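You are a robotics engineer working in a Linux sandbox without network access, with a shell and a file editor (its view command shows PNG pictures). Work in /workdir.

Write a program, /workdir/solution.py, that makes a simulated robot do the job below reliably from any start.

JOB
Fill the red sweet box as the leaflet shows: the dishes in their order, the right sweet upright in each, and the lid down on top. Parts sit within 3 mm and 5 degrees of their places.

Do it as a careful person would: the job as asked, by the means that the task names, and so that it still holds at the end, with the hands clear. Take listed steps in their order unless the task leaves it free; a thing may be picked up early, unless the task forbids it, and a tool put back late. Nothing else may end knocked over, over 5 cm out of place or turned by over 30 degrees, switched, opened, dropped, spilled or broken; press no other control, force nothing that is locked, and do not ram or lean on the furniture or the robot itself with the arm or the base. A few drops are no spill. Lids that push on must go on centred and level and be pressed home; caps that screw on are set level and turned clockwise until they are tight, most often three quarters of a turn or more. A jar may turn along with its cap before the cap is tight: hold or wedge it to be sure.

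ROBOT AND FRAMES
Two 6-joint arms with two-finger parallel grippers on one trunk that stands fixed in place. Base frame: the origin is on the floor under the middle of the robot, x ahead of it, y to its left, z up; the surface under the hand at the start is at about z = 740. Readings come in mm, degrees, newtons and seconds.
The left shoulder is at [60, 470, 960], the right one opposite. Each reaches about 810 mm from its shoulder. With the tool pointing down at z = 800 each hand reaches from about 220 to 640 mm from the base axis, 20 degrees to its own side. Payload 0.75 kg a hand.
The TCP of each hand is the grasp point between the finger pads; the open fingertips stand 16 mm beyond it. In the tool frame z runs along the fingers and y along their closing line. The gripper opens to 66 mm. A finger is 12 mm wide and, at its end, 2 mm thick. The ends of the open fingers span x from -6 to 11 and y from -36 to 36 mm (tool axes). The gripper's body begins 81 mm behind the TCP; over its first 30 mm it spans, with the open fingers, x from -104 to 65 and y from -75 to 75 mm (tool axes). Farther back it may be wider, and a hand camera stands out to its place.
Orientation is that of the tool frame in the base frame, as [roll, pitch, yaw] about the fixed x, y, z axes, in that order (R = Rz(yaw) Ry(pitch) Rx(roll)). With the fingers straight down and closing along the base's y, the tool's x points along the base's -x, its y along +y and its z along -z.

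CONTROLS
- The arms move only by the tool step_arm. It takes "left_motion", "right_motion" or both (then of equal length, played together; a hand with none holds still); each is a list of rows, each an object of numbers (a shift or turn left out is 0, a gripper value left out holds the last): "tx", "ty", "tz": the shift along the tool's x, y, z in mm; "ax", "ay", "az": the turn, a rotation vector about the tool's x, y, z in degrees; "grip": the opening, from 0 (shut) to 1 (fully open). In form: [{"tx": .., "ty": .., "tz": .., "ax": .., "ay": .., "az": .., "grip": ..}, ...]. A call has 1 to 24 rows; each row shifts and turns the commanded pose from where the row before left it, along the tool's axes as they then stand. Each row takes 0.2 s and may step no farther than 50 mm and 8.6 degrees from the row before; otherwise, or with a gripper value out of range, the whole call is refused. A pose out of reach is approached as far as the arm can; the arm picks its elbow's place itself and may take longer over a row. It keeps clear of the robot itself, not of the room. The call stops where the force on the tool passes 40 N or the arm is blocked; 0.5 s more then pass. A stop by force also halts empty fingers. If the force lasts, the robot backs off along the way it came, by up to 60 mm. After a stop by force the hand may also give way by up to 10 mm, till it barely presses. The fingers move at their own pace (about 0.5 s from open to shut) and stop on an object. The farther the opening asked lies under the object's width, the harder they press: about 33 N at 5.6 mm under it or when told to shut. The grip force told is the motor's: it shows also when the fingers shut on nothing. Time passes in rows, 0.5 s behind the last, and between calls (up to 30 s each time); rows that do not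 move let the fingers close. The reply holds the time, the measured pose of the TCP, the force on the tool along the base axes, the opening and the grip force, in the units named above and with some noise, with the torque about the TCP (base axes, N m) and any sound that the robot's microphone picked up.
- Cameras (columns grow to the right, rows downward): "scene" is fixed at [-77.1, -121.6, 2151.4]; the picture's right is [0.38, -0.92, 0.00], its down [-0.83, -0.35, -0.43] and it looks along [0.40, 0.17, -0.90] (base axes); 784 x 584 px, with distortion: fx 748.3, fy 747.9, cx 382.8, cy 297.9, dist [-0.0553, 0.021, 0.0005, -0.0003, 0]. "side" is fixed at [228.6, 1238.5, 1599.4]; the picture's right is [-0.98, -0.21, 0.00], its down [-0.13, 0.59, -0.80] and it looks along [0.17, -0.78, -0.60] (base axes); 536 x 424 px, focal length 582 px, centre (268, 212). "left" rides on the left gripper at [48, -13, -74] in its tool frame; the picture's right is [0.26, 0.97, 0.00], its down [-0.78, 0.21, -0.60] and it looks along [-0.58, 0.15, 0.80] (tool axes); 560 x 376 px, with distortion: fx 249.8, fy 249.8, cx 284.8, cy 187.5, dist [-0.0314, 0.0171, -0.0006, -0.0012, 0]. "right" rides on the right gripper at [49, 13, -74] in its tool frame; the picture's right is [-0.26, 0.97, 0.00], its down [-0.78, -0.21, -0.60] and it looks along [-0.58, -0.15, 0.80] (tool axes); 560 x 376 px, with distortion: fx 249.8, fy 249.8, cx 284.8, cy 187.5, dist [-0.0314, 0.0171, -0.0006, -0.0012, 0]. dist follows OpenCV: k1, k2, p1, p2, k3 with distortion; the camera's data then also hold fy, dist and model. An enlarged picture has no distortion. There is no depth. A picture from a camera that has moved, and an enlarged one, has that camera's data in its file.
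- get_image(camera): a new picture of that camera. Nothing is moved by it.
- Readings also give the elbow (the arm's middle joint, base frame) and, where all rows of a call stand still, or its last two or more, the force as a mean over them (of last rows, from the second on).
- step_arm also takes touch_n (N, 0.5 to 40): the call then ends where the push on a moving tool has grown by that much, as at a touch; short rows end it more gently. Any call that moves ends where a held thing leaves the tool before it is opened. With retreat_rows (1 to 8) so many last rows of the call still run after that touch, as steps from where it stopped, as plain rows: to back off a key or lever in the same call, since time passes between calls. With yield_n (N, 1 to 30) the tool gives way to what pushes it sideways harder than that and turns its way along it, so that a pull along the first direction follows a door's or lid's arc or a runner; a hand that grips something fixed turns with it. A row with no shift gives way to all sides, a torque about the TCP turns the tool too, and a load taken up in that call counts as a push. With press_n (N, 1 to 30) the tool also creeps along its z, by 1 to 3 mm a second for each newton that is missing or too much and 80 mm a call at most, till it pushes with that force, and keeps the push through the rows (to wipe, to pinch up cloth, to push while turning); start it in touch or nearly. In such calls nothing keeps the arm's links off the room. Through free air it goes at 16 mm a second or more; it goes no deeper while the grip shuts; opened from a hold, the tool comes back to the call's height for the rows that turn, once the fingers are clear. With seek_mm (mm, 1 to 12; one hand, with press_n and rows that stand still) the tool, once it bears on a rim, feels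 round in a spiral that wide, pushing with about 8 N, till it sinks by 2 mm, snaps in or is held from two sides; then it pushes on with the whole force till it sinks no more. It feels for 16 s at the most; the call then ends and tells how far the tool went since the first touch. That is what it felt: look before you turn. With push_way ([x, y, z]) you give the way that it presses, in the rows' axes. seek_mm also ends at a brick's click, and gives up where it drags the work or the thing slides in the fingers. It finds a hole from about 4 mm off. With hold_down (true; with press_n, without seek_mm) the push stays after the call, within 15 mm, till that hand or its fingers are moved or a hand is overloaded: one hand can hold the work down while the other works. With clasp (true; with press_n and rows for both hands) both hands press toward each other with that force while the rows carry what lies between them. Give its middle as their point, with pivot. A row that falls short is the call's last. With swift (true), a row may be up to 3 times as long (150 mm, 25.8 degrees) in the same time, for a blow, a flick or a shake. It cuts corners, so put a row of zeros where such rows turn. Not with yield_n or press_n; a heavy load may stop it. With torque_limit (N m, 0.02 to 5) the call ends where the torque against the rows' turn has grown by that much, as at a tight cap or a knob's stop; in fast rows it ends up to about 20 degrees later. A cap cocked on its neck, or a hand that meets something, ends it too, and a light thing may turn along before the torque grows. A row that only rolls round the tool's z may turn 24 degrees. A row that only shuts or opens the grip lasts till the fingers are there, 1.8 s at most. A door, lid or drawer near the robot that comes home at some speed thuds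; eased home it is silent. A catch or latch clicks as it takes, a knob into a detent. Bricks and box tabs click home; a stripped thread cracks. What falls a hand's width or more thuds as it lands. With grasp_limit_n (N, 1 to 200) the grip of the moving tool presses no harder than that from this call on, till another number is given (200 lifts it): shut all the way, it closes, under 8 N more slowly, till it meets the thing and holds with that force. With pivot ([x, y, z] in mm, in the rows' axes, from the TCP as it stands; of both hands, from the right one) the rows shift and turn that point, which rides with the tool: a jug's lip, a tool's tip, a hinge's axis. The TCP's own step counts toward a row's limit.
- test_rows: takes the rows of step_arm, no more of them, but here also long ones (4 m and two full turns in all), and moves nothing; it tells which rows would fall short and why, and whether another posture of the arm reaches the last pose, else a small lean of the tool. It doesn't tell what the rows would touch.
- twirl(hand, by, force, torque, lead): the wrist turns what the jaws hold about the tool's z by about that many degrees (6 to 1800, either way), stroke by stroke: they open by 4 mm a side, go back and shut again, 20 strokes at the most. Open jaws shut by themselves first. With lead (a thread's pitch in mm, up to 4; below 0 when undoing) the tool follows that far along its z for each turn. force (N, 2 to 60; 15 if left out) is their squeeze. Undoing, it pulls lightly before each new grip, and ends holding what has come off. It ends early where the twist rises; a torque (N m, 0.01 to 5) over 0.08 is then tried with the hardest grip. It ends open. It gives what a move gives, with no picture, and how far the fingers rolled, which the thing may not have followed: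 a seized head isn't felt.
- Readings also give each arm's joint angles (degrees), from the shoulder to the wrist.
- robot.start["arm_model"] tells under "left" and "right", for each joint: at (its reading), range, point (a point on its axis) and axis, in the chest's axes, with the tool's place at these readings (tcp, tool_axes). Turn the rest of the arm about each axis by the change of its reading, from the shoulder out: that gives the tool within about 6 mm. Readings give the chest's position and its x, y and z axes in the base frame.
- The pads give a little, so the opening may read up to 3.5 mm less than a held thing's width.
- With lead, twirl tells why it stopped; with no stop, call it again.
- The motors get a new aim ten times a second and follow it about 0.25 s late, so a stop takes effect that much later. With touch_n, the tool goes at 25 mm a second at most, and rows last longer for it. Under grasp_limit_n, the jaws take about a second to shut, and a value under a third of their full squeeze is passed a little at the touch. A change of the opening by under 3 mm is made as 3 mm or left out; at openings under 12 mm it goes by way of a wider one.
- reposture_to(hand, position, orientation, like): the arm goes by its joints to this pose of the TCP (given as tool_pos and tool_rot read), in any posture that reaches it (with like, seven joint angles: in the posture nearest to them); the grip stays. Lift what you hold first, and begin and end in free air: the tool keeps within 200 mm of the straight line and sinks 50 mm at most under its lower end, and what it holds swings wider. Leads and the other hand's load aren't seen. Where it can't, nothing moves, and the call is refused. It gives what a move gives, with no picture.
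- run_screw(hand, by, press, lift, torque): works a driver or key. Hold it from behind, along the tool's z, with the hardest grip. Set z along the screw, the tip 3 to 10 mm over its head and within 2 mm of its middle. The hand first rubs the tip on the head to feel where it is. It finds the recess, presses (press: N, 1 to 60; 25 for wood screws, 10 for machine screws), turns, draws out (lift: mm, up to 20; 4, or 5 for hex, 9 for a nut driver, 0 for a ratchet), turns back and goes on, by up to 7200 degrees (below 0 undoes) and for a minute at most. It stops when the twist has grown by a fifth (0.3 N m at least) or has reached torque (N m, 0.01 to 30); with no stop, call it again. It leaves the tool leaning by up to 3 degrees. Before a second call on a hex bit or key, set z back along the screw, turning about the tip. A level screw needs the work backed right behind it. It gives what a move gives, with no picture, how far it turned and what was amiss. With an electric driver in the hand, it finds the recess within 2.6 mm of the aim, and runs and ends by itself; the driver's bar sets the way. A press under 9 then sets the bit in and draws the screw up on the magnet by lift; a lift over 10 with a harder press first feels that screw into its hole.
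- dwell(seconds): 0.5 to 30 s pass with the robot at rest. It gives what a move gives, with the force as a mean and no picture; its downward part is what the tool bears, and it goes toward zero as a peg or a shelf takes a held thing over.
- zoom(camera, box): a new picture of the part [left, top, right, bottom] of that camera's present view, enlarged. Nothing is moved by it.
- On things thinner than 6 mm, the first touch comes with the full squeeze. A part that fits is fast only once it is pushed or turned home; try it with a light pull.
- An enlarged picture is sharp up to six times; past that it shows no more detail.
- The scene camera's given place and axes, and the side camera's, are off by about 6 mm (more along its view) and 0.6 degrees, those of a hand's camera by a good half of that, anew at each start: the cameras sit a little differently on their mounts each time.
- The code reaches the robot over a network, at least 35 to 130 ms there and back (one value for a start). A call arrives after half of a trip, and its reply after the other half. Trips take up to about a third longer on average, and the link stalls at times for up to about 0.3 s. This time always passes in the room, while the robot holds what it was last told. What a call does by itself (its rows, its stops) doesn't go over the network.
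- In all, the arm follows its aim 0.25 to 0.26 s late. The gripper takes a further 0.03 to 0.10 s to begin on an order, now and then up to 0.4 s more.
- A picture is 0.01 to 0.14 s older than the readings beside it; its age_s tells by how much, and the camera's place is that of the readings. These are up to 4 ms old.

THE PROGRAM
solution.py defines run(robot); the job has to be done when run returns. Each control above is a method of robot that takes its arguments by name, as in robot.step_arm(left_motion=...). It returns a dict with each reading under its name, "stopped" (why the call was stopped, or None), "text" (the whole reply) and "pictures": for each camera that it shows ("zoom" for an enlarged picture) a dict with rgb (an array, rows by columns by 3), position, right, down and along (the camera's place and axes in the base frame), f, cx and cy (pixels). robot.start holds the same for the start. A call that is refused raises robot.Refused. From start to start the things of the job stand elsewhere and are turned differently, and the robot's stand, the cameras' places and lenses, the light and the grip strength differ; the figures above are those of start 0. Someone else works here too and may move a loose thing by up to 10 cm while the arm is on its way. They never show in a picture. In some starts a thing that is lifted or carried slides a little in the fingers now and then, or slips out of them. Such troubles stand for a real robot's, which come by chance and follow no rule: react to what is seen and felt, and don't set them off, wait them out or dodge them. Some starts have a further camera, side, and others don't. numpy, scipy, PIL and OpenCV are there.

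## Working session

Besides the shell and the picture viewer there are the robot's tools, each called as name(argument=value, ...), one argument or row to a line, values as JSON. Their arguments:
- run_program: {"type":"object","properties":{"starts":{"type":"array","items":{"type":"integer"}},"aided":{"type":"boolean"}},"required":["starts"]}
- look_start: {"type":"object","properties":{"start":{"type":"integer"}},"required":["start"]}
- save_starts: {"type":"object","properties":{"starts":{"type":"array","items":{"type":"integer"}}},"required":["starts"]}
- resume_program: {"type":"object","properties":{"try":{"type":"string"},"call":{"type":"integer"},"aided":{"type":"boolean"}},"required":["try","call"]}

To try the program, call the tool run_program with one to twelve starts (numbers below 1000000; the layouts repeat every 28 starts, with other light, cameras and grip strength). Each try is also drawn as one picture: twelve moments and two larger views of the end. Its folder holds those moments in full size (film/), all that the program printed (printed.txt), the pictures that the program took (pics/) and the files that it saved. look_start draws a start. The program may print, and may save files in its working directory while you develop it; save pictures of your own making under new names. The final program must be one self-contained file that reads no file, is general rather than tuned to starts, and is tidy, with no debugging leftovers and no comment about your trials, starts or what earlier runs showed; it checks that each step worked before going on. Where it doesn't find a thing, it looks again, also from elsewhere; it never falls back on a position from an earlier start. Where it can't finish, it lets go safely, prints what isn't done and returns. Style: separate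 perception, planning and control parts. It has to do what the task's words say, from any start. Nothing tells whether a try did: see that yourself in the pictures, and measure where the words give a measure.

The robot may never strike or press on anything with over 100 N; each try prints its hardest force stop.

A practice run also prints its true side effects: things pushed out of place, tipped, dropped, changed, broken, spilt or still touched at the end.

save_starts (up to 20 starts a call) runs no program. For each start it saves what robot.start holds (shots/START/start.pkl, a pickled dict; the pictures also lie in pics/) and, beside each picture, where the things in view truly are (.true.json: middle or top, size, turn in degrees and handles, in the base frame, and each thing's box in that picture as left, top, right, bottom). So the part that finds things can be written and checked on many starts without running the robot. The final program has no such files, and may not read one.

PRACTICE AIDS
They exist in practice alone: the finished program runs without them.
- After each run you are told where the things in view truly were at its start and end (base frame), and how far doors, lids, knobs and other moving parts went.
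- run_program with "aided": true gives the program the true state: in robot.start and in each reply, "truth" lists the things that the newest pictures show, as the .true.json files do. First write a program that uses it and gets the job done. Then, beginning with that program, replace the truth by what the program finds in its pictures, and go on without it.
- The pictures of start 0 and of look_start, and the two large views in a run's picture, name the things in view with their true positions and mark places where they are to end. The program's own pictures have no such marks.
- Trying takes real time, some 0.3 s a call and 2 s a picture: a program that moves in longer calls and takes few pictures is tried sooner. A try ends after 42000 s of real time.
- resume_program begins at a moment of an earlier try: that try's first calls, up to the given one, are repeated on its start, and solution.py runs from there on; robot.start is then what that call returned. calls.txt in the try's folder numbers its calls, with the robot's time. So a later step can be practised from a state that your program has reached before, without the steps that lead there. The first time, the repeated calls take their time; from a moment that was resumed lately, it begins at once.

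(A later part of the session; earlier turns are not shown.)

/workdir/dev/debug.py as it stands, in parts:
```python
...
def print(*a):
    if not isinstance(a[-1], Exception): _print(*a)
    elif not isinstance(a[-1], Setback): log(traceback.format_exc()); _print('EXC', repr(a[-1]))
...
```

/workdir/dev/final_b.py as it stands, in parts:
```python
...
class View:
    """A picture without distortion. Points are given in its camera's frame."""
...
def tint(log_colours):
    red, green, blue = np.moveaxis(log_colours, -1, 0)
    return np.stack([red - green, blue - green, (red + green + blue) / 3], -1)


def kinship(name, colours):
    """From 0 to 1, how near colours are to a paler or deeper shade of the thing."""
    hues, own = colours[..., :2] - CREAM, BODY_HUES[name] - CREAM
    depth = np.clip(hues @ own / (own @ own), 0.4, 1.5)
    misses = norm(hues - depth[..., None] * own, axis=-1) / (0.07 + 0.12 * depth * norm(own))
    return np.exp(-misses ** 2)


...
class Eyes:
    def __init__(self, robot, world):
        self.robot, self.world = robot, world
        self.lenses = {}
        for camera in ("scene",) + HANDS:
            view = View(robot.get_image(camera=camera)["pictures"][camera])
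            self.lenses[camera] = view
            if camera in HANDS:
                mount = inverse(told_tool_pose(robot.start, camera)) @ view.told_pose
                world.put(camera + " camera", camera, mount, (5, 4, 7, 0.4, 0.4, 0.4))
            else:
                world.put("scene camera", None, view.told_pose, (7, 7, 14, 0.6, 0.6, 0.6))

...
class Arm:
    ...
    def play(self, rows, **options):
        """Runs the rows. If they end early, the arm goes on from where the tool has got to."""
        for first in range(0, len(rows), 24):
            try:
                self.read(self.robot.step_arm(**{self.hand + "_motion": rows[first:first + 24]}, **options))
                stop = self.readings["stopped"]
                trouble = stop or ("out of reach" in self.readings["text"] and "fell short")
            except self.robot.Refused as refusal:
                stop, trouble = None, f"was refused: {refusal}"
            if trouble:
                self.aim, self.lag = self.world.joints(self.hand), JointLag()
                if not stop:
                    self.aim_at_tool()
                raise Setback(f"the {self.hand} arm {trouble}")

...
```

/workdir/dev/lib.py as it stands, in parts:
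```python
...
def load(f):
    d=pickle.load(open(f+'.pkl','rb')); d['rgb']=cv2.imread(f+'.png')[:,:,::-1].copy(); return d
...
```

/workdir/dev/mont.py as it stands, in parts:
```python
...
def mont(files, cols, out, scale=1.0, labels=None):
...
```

```bash
cd /workdir/runs/024_start45 && awk '$2>130 && $2<460' calls.txt | tr '\n' ';' | sed 's/ s / /g; s/step_arm/S/g; s/get_image/I/g; s/zoom/Z/g' | head -c 3500; echo; ls pics | grep png | sed -n 40,175p | tr '\n' ' '; cat pics/$(ls pics | grep json | sed -n 50p)
```

```text
87 135.6 S;88 135.8 I;89 137.7 S;90 137.8 I;91 139.4 S;92 140.4 S;93 142.5 S;94 142.6 I;95 147.2 S;96 147.3 I;97 148.9 S;98 150.4 S;99 152.2 S;100 152.3 I;101 153.5 S;102 155.1 S;103 156.1 S;104 157.9 S;105 158.0 I;106 158.4 Z;107 162.0 S;108 162.1 I;109 163.8 Z;110 167.6 S;111 167.8 I;112 169.5 Z;113 173.3 S;114 173.4 I;115 173.7 Z;116 176.4 S;117 176.5 I;118 178.4 Z;119 181.8 S;120 181.9 I;121 183.8 Z;122 187.2 S;123 187.3 I;124 187.6 Z;125 189.6 S;126 189.7 I;127 190.8 Z;128 194.5 S;129 194.6 I;130 195.7 Z;131 199.5 S;132 199.6 I;133 200.4 Z;134 203.1 S;135 203.2 I;136 204.2 Z;137 207.7 S;138 207.8 I;139 208.9 Z;140 212.1 S;141 212.2 I;142 213.2 Z;143 216.7 S;144 216.8 I;145 217.1 Z;146 217.3 Z;147 217.4 I;148 217.7 Z;149 217.8 Z;150 217.9 Z;151 218.1 Z;152 218.2 Z;153 218.3 Z;154 218.5 Z;155 218.6 Z;156 218.7 Z;157 218.9 Z;158 219.0 Z;159 219.1 Z;160 219.2 Z;161 219.4 Z;162 219.5 Z;163 232.8 S;164 232.9 I;165 238.2 S;166 238.3 I;167 243.6 S;168 243.7 I;169 247.6 S;170 247.7 I;171 252.5 S;172 252.6 I;173 257.3 S;174 257.4 I;175 260.8 S;176 260.9 I;177 261.2 Z;178 265.0 S;179 265.1 I;180 265.6 Z;181 269.2 S;182 269.4 I;183 270.6 Z;184 273.3 S;185 273.4 I;186 273.8 Z;187 277.1 S;188 277.2 I;189 278.2 Z;190 282.8 S;191 282.9 I;192 283.7 Z;193 288.1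 S;194 289.9 S;195 292.8 S;196 294.4 S;197 295.6 S;198 297.4 S;199 300.1 S;200 300.2 I;201 300.5 Z;202 300.6 I;203 301.0 Z;204 301.1 Z;205 301.2 Z;206 301.3 Z;207 301.5 Z;208 301.6 Z;209 301.7 Z;210 301.9 Z;211 302.0 Z;212 302.1 Z;213 302.3 Z;214 302.4 Z;215 302.5 Z;216 302.7 Z;217 302.8 Z;218 315.6 S;219 315.7 I;220 317.3 Z;221 321.1 S;222 321.2 I;223 323.0 Z;224 326.8 S;225 326.9 I;226 328.8 Z;227 331.6 S;228 331.8 I;229 333.6 Z;230 337.1 S;231 337.2 I;232 339.1 Z;233 342.5 S;234 342.6 I;235 344.3 Z;236 349.7 S;237 349.8 I;238 350.1 Z;239 350.2 Z;240 350.3 Z;241 350.5 Z;242 350.6 Z;243 350.7 Z;244 350.9 Z;245 351.0 Z;246 351.1 Z;247 351.3 Z;248 351.4 Z;249 351.5 Z;250 351.7 Z;251 351.8 Z;252 351.9 Z;253 364.7 S;254 364.8 I;255 367.7 S;256 367.8 I;257 370.0 S;258 370.1 I;259 374.2 S;260 374.3 I;261 377.1 S;262 377.2 I;263 379.4 S;264 379.6 I;265 383.4 S;266 383.5 I;267 386.1 S;268 386.3 I;269 388.3 S;270 388.4 I;271 392.8 S;272 394.8 S;273 394.9 I;274 397.7 S;275 397.8 I;276 399.9 S;277 400.0 I;278 403.6 S;279 403.8 I;280 406.6 S;281 406.7 I;282 409.0 S;283 409.1 I;284 412.9 S;285 413.0 I;286 415.6 S;287 415.7 I;288 417.9 S;289 418.1 I;290 423.7 S;291 423.8 I;292 424.1 Z;293 424.3 I;294 424.6 Z;295 424.7 Z;296 424.8 Z;297 425.0 Z;298 425.1 Z;299 425.2 Z;300 425.4 Z;301 425.5 Z;302 425.6 Z;303 425.7 Z;304 425.9 Z;305 426.0 Z;306 426.1 Z;307 426.3 Z;308 426.4 Z;309 439.0 S;310 439.1 I;311 439.4 Z;312 443.1 S;313 443.2 I;314 445.1 Z;315 448.9 S;316 449.0 I;317 450.8 Z;318 453.3 S;319 453.4 I;320 455.4 S;321 455.5 I;322 457.1 S;323 458.1 S;
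058_left.png 060_left.png 064_scene.png 065_zoom.png 066_zoom.png 069_right.png 071_right.png 076_right.png 078_right.png 083_right.png 087_right.png 093_right.png 094_zoom.png 098_scene.png 099_zoom.png 1001_left.png 1002_zoom.png 1005_left.png 1006_zoom.png 1008_left.png 1009_zoom.png 100_zoom.png 1011_left.png 1012_zoom.png 1014_left.png 1015_zoom.png 1017_scene.png 1018_zoom.png 1019_zoom.png 1022_right.png 1023_zoom.png 1025_right.png 1026_zoom.png 1028_right.png 1029_zoom.png 1031_right.png 1033_right.png 1038_right.png 103_left.png 1040_right.png 1048_right.png 1049_zoom.png 1051_scene.png 1052_zoom.png 1053_zoom.png 1055_left.png 1056_zoom.png 1058_left.png 1059_zoom.png 105_left.png 1063_left.png 1065_left.png 1070_left.png 1080_left.png 1082_left.png 1083_zoom.png 1085_left.png 1086_zoom.png 1088_left.png 1089_zoom.png 1091_scene.png 1092_zoom.png 1094_left.png 1096_left.png 1099_left.png 109_left.png 1101_left.png 1102_zoom.png 1104_left.png 1105_zoom.png 1107_left.png 1108_zoom.png 1111_right.png 1113_right.png 1118_right.png 1120_right.png 1124_right.png 1129_right.png 112_left.png 1130_zoom.png 1132_scene.png 1133_zoom.png 1135_left.png 1137_left.png 1141_left.png 1143_left.png 1147_left.png 1154_left.png 1159_left.png 1160_zoom.png 116_left.png 122_left.png 123_zoom.png 125_left.png 126_zoom.png 129_left.png 130_zoom.png 133_left.png 134_zoom.png 136_left.png 137_zoom.png 139_left.png 140_zoom.png 143_left.png 144_zoom.png 146_left.png 147_zoom.png 150_left.png 151_zoom.png 153_left.png 154_zoom.png 156_left.png 157_zoom.png 160_left.png 161_zoom.png 163_left.png 164_zoom.png 166_scene.png 167_zoom.png 168_zoom.png 169_scene.png 170_zoom.png 171_zoom.png 172_zoom.png 173_zoom.png 174_zoom.png 175_zoom.png 176_zoom.png 177_zoom.png 178_zoom.png 179_zoom.png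 180_zoom.png 181_zoom.png 182_zoom.png 183_zoom.png 184_zoom.png {"position": [508.1, -7.6, 856.7], "right": [0.9022, -0.4309, -0.0221], "down": [-0.4118, -0.8753, 0.2534], "along": [-0.1286, -0.2196, -0.9671], "f": 249.8, "cx": 284.8, "cy": 187.5, "fy": 249.8, "dist": [-0.0314, 0.0171, -0.0006, -0.0012, 0], "model": "radial", "age_s": 0.139}
```

```bash
cd /workdir && cat dev/mont.py; cat src/h_control.py
```

```text
import sys, cv2, numpy as np
def mont(files, cols, out, scale=1.0, labels=None):
    ims=[cv2.imread(f) if isinstance(f,str) else f for f in files]
    ims=[cv2.resize(i,None,fx=scale,fy=scale,interpolation=cv2.INTER_AREA) for i in ims]
    h=max(i.shape[0] for i in ims); w=max(i.shape[1] for i in ims)
    rows=(len(ims)+cols-1)//cols
    M=np.zeros((rows*h,cols*w,3),np.uint8)
    for k,i in enumerate(ims):
        r,c=divmod(k,cols); M[r*h:r*h+i.shape[0],c*w:c*w+i.shape[1]]=i
        if labels: cv2.putText(M,str(labels[k]),(c*w+4,r*h+16),0,0.5,(0,255,255),1)
    cv2.imwrite(out,M)
if __name__=='__main__':
    out,cols,scale=sys.argv[1],int(sys.argv[2]),float(sys.argv[3])
    mont(sys.argv[4:],cols,out,scale,[f[-28:] for f in sys.argv[4:]])


# ======================================================================================
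# Control: moving the soft arms to where the fingers truly have to be
# ======================================================================================

FULL_OPENING = 66.0
ROW_KEYS = ("tx", "ty", "tz", "ax", "ay", "az")


class JointLag:
    """How far each joint stays behind its command: a sag, and friction against its motion."""

    FRICTION = np.array([0.35, 0.7, 0.4, 0.1, 0.1, 0.1])
    SCATTER = np.array([0.6, 0.6, 0.6, 0.13, 0.13, 0.13])  # of the tool, from move to move

    def __init__(self):
        self.values = np.r_[0, -0.6, 0.25, 0, 0, 0, self.FRICTION]
        self.cov = np.diag(np.r_[[0.4] * 6, 0.25 * self.FRICTION]) ** 2

    def scatter(self, joints):
        root = np.linalg.solve(joint_slopes(*forward(joints)), np.diag(self.SCATTER))
        return root @ root.T + np.eye(6) * 0.05 ** 2

    def lead(self, ways):
        return self.values[:6] + ways * self.values[6:]

    def learn(self, lag, ways, moved, scatter):
        """Takes in the lag at the end of a move, of joints that ran or should have run."""
        self.cov += np.diag(np.r_[[1.0] * 6, self.FRICTION ** 2 / 3]) * 0.0003 * (1 + norm(moved))
        ran = moved * np.sign(ways) > 0.06
        telling = ran | ((np.abs(ways) == 1) & ((lag - self.lead(ways)) * ways > 0))
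        rows = np.c_[np.eye(6), np.diag(np.sign(ways))][telling]
        gain = np.linalg.solve(rows @ self.cov @ rows.T + scatter[telling][:, telling], rows @ self.cov).T
        self.values += gain @ np.clip(lag[telling] - rows @ self.values, -1.5, 1.5)
        self.cov -= gain @ rows @ self.cov
        self.values[6:] = np.clip(self.values[6:], 0.4 * self.FRICTION, 2 * self.FRICTION)


class Arm:
    def __init__(self, robot, world, hand):
        self.robot, self.world, self.hand = robot, world, hand
        self.aim = world.joints(hand)
        self.lag = JointLag()
        self.readings = robot.start

    @property
    def tool(self):
        return self.world.place(self.hand)

    @property
    def opening(self):
        return self.world.openings[self.hand]

    def rows_to(self, aim):
        step = inverse(forward(self.aim)[0]) @ forward(aim)[0]
        shift, rotation = step[:3, 3], turn_vector(step[:3, :3])
        if norm(shift) > 49 or norm(rotation) > 8.5:
            return self.rows_to((self.aim + aim) / 2) + self.rows_to(aim)
        self.aim = aim
        return [dict(zip(ROW_KEYS, np.r_[shift, rotation].tolist()))]

    def play(self, rows, **options):
        """Runs the rows. If they end early, the arm goes on from where the tool has got to."""
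        for first in range(0, len(rows), 24):
            try:
                self.read(self.robot.step_arm(**{self.hand + "_motion": rows[first:first + 24]}, **options))
                stop = self.readings["stopped"]
                trouble = stop or ("out of reach" in self.readings["text"] and "fell short")
            except self.robot.Refused as refusal:
                stop, trouble = None, f"was refused: {refusal}"
            if trouble:
                self.aim, self.lag = self.world.joints(self.hand), JointLag()
                if not stop:
                    self.aim_at_tool()
                raise Setback(f"the {self.hand} arm {trouble}")

    def read(self, readings):
        self.readings = readings
        self.world.read(readings)

    def aim_at_tool(self):
        """Makes the measured pose the commanded one, as a stop does by itself."""
        position, orientation, joints = (self.readings[f"{self.hand}_{reading}"]
                                         for reading in ("tool_pos", "tool_rot", "joint angles"))
        with contextlib.suppress(self.robot.Refused):
            self.read(self.robot.reposture_to(hand=self.hand, position=position, orientation=orientation, like=joints))

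    def grip(self, opening, **options):
        self.play([{"grip": opening / FULL_OPENING}], **options)

    def follow(self, path, pace, opening=None, learn=True):
        """Runs along joint readings at this many mm a row, easing in and out."""
        path = np.vstack([self.world.joints(self.hand), np.clip(path, *JOINT_STOPS)])
        tools = [forward(joints)[0] for joints in path]
        twists = np.array([twist_between(a, b) for a, b in itertools.pairwise(tools)])
        effort = np.maximum(norm(twists[:, :3], axis=1), 5 * norm(twists[:, 3:], axis=1)) / pace
        effort = np.r_[0, np.cumsum(effort)]
        count = np.arange(int(effort[-1] + 1.3 + min(effort[-1], 1.7)))
        speeds = np.minimum(1, np.minimum(0.4 + 0.4 * count, 0.12 * 2.5 ** count[::-1].clip(0, 3)))
        marks = np.r_[0, np.cumsum(speeds)] / speeds.sum() * effort[-1]
        wanted = np.array([np.interp(marks, effort, joint) for joint in path.T]).T
        scatter = self.lag.scatter(path[-1])
        firmness = np.minimum(1, np.ptp(path, axis=0) / np.sqrt(0.4 * np.diag(scatter)))
        ways = np.sign(np.diff(wanted, axis=0)) * firmness
        aims = np.clip(wanted[1:] + self.lag.lead(ways), *JOINT_STOPS)
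        rows = [row for aim in aims for row in self.rows_to(aim)]
        if opening is not None and abs(opening - self.opening) > 1.5:
            rows[0]["grip"] = opening / FULL_OPENING
        self.play(rows)
        if learn and not self.is_held_up(self.world.tool_at(self.hand, path[-1])):
            joints = self.world.joints(self.hand)
            self.lag.learn(self.aim - joints, ways[-1], joints - path[0], scatter)

    def line(self, tool, pace=12.0, opening=None, learn=True):
        """Goes straight to a pose of the tool."""
        start, twist = self.tool, twist_between(self.tool, tool)
        shares = np.linspace(0, 1, 2 + int(norm(twist[:3]) / 25))[1:]
        path = [self.world.joints_within_reach(self.hand, twisted(start, twist * share))
                for share in shares]
        if np.abs(path[-1] - self.world.joints(self.hand)).max() > 90:
            raise Setback(f"the {self.hand} wrist is at the end of its range")
        self.follow(path, pace, opening, learn)

    def miss(self, tool):
        twist = twist_between(self.tool, tool)
        return max(norm(twist[:3] * (1, 1, 0.5)), norm(twist[3:]))

    def is_held_up(self, tool):
        """Whether the hand has come to bear on something above this pose."""
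        return self.tool[2, 3] > tool[2, 3] + 1.8 and self.readings[self.hand + "_ft_force"][2] > 3.5

    def settle(self, tool, tolerance, opening=None):
        """Goes to a pose, and again till the readings agree. Gives the height by which the hand
        is held up, if it gets no farther on a second descent."""
        bumped = False
        for _ in range(5):
            if self.miss(tool) < tolerance and opening is None:
                break
            self.line(tool, opening=opening)
            opening, excess = None, self.tool[2, 3] - tool[2, 3]
            if self.is_held_up(tool):
                if bumped:
                    return excess
                bumped = True
                self.line(shifted(tool, UP * (excess + 3)))
        return 0.0
```

```bash
cd /workdir/runs/024_start45/pics && python /workdir/dev/mont.py /workdir/dev/m1.png 4 0.7 103_left.png 105_left.png 109_left.png 112_left.png 116_left.png 122_left.png 123_zoom.png 125_left.png 126_zoom.png 129_left.png 130_zoom.png 133_left.png 134_zoom.png 136_left.png 137_zoom.png 139_left.png
```

```text
(no output)
```

View /workdir/dev/m1.png

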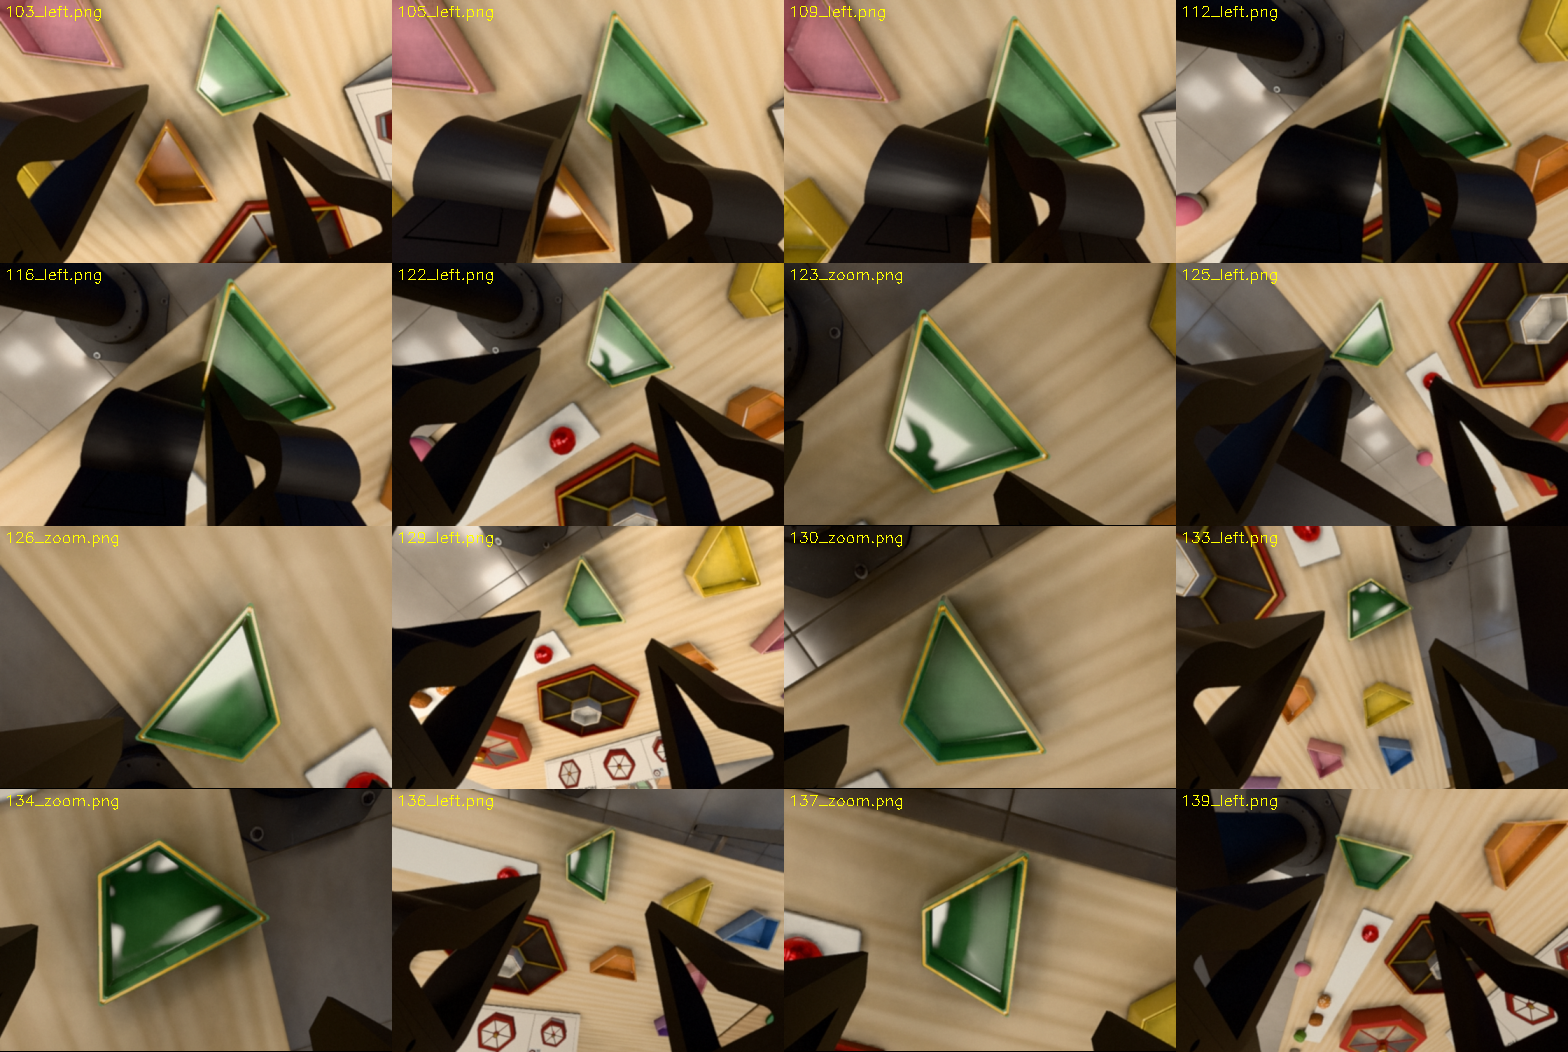

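```bash
cd /workdir/dev && cat > t65.py <<'E'
from lib import *
def pic(run,n):
    f=f'/workdir/runs/{run}/pics/{n}'; d=json.load(open(f+'.json')); d['rgb']=cv2.imread(f+'.png')[:,:,::-1].copy(); return View(d)
ims=[]
for n,(u,v) in (('123_zoom',(420,150)),('126_zoom',(250,80)),('130_zoom',(480,200)),('134_zoom',(80,200)),('137_zoom',(100,250)),('140_zoom',(0,0)),('144_zoom',(0,0)),('147_zoom',(0,0))):
    V=pic('024_start45',n); t=tint(V.log)
    if u: wood=np.median(t[v-20:v+20,u-20:u+20].reshape(-1,3),0)
    c=t-wood; k=kinship('green',c); m=c[...,0]<-0.2
    print(n,wood,m.sum(),k[m].mean().round(2),np.percentile(c[m],(10,50,90),axis=0).ravel())
    ims+=[V.rgb[:,:,::-1],np.dstack([np.uint8(k*255)]*3)]
mont(ims,4,'m1.png',.7)
E
python t65.py; cd ../runs/024_start45/pics; ls | grep png | sort -n | awk -F_ '$1>183 && $1<350' | tr '\n' ' '
```

```text
123_zoom [ 0.14 -0.25  5.1 ] 21307 0.57 [-0.75 -0.42 -1.18 -0.36 -0.13 -0.43 -0.24  0.05 -0.16]
126_zoom [ 0.13 -0.22  5.21] 14466 0.72 [-0.7  -0.4  -1.11 -0.49 -0.27 -0.75 -0.24  0.   -0.27]
130_zoom [ 0.15 -0.25  5.16] 21809 0.59 [-0.81 -0.41 -1.16 -0.35 -0.09 -0.63 -0.3  -0.01 -0.33]
134_zoom [ 0.13 -0.23  5.03] 24669 0.86 [-0.83 -0.5  -1.34 -0.64 -0.39 -0.93 -0.33 -0.16 -0.52]
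137_zoom [ 0.17 -0.39  3.77] 17796 0.2 [-0.8  -0.29  0.17 -0.39 -0.04  0.71 -0.26  0.19  1.15]
140_zoom [ 0.17 -0.39  3.77] 36558 0.24 [-0.84 -0.26  0.15 -0.55 -0.12  0.49 -0.34  0.07  0.87]
144_zoom [ 0.17 -0.39  3.77] 12090 0.2 [-0.67 -0.2   0.32 -0.36  0.01  0.81 -0.23  0.23  1.26]
147_zoom [ 0.17 -0.39  3.77] 69734 0.09 [-0.72 -0.18  0.45 -0.41  0.04  0.86 -0.26  0.19  1.24]
184_zoom.png 187_left.png 189_left.png 191_left.png 194_left.png 196_left.png 198_left.png 201_left.png 202_zoom.png 204_left.png 205_zoom.png 207_left.png 208_zoom.png 210_left.png 211_zoom.png 214_left.png 215_zoom.png 217_left.png 218_zoom.png 227_scene.png 228_zoom.png 229_scene.png 230_zoom.png 231_zoom.png 232_zoom.png 233_zoom.png 234_zoom.png 235_zoom.png 236_zoom.png 237_zoom.png 238_zoom.png 239_zoom.png 240_zoom.png 241_zoom.png 242_zoom.png 243_zoom.png 244_zoom.png 246_left.png 247_zoom.png 250_left.png 251_zoom.png 253_left.png 254_zoom.png 256_left.png 257_zoom.png 260_left.png 261_zoom.png 263_left.png 264_zoom.png 266_scene.png 267_zoom.png 268_zoom.png 269_zoom.png 270_zoom.png 271_zoom.png 272_zoom.png 273_zoom.png 274_zoom.png 275_zoom.png 276_zoom.png 277_zoom.png 278_zoom.png 279_zoom.png 280_zoom.png 281_zoom.png 283_right.png 285_right.png 288_right.png 290_right.png 292_right.png 294_right.png 296_right.png 298_right.png 300_right.png 304_left.png 306_left.png 308_left.png 310_left.png 312_left.png 314_left.png 316_left.png 319_left.png 321_left.png 323_scene.png 324_zoom.png 325_scene.png 326_zoom.png 327_zoom.png 328_zoom.png 329_zoom.png 330_zoom.png 331_zoom.png 332_zoom.png 333_zoom.png 334_zoom.png 335_zoom.png 336_zoom.png 337_zoom.png 338_zoom.png 339_zoom.png 340_zoom.png 342_left.png 343_zoom.png 345_left.png 346_zoom.png 349_left.png 
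```

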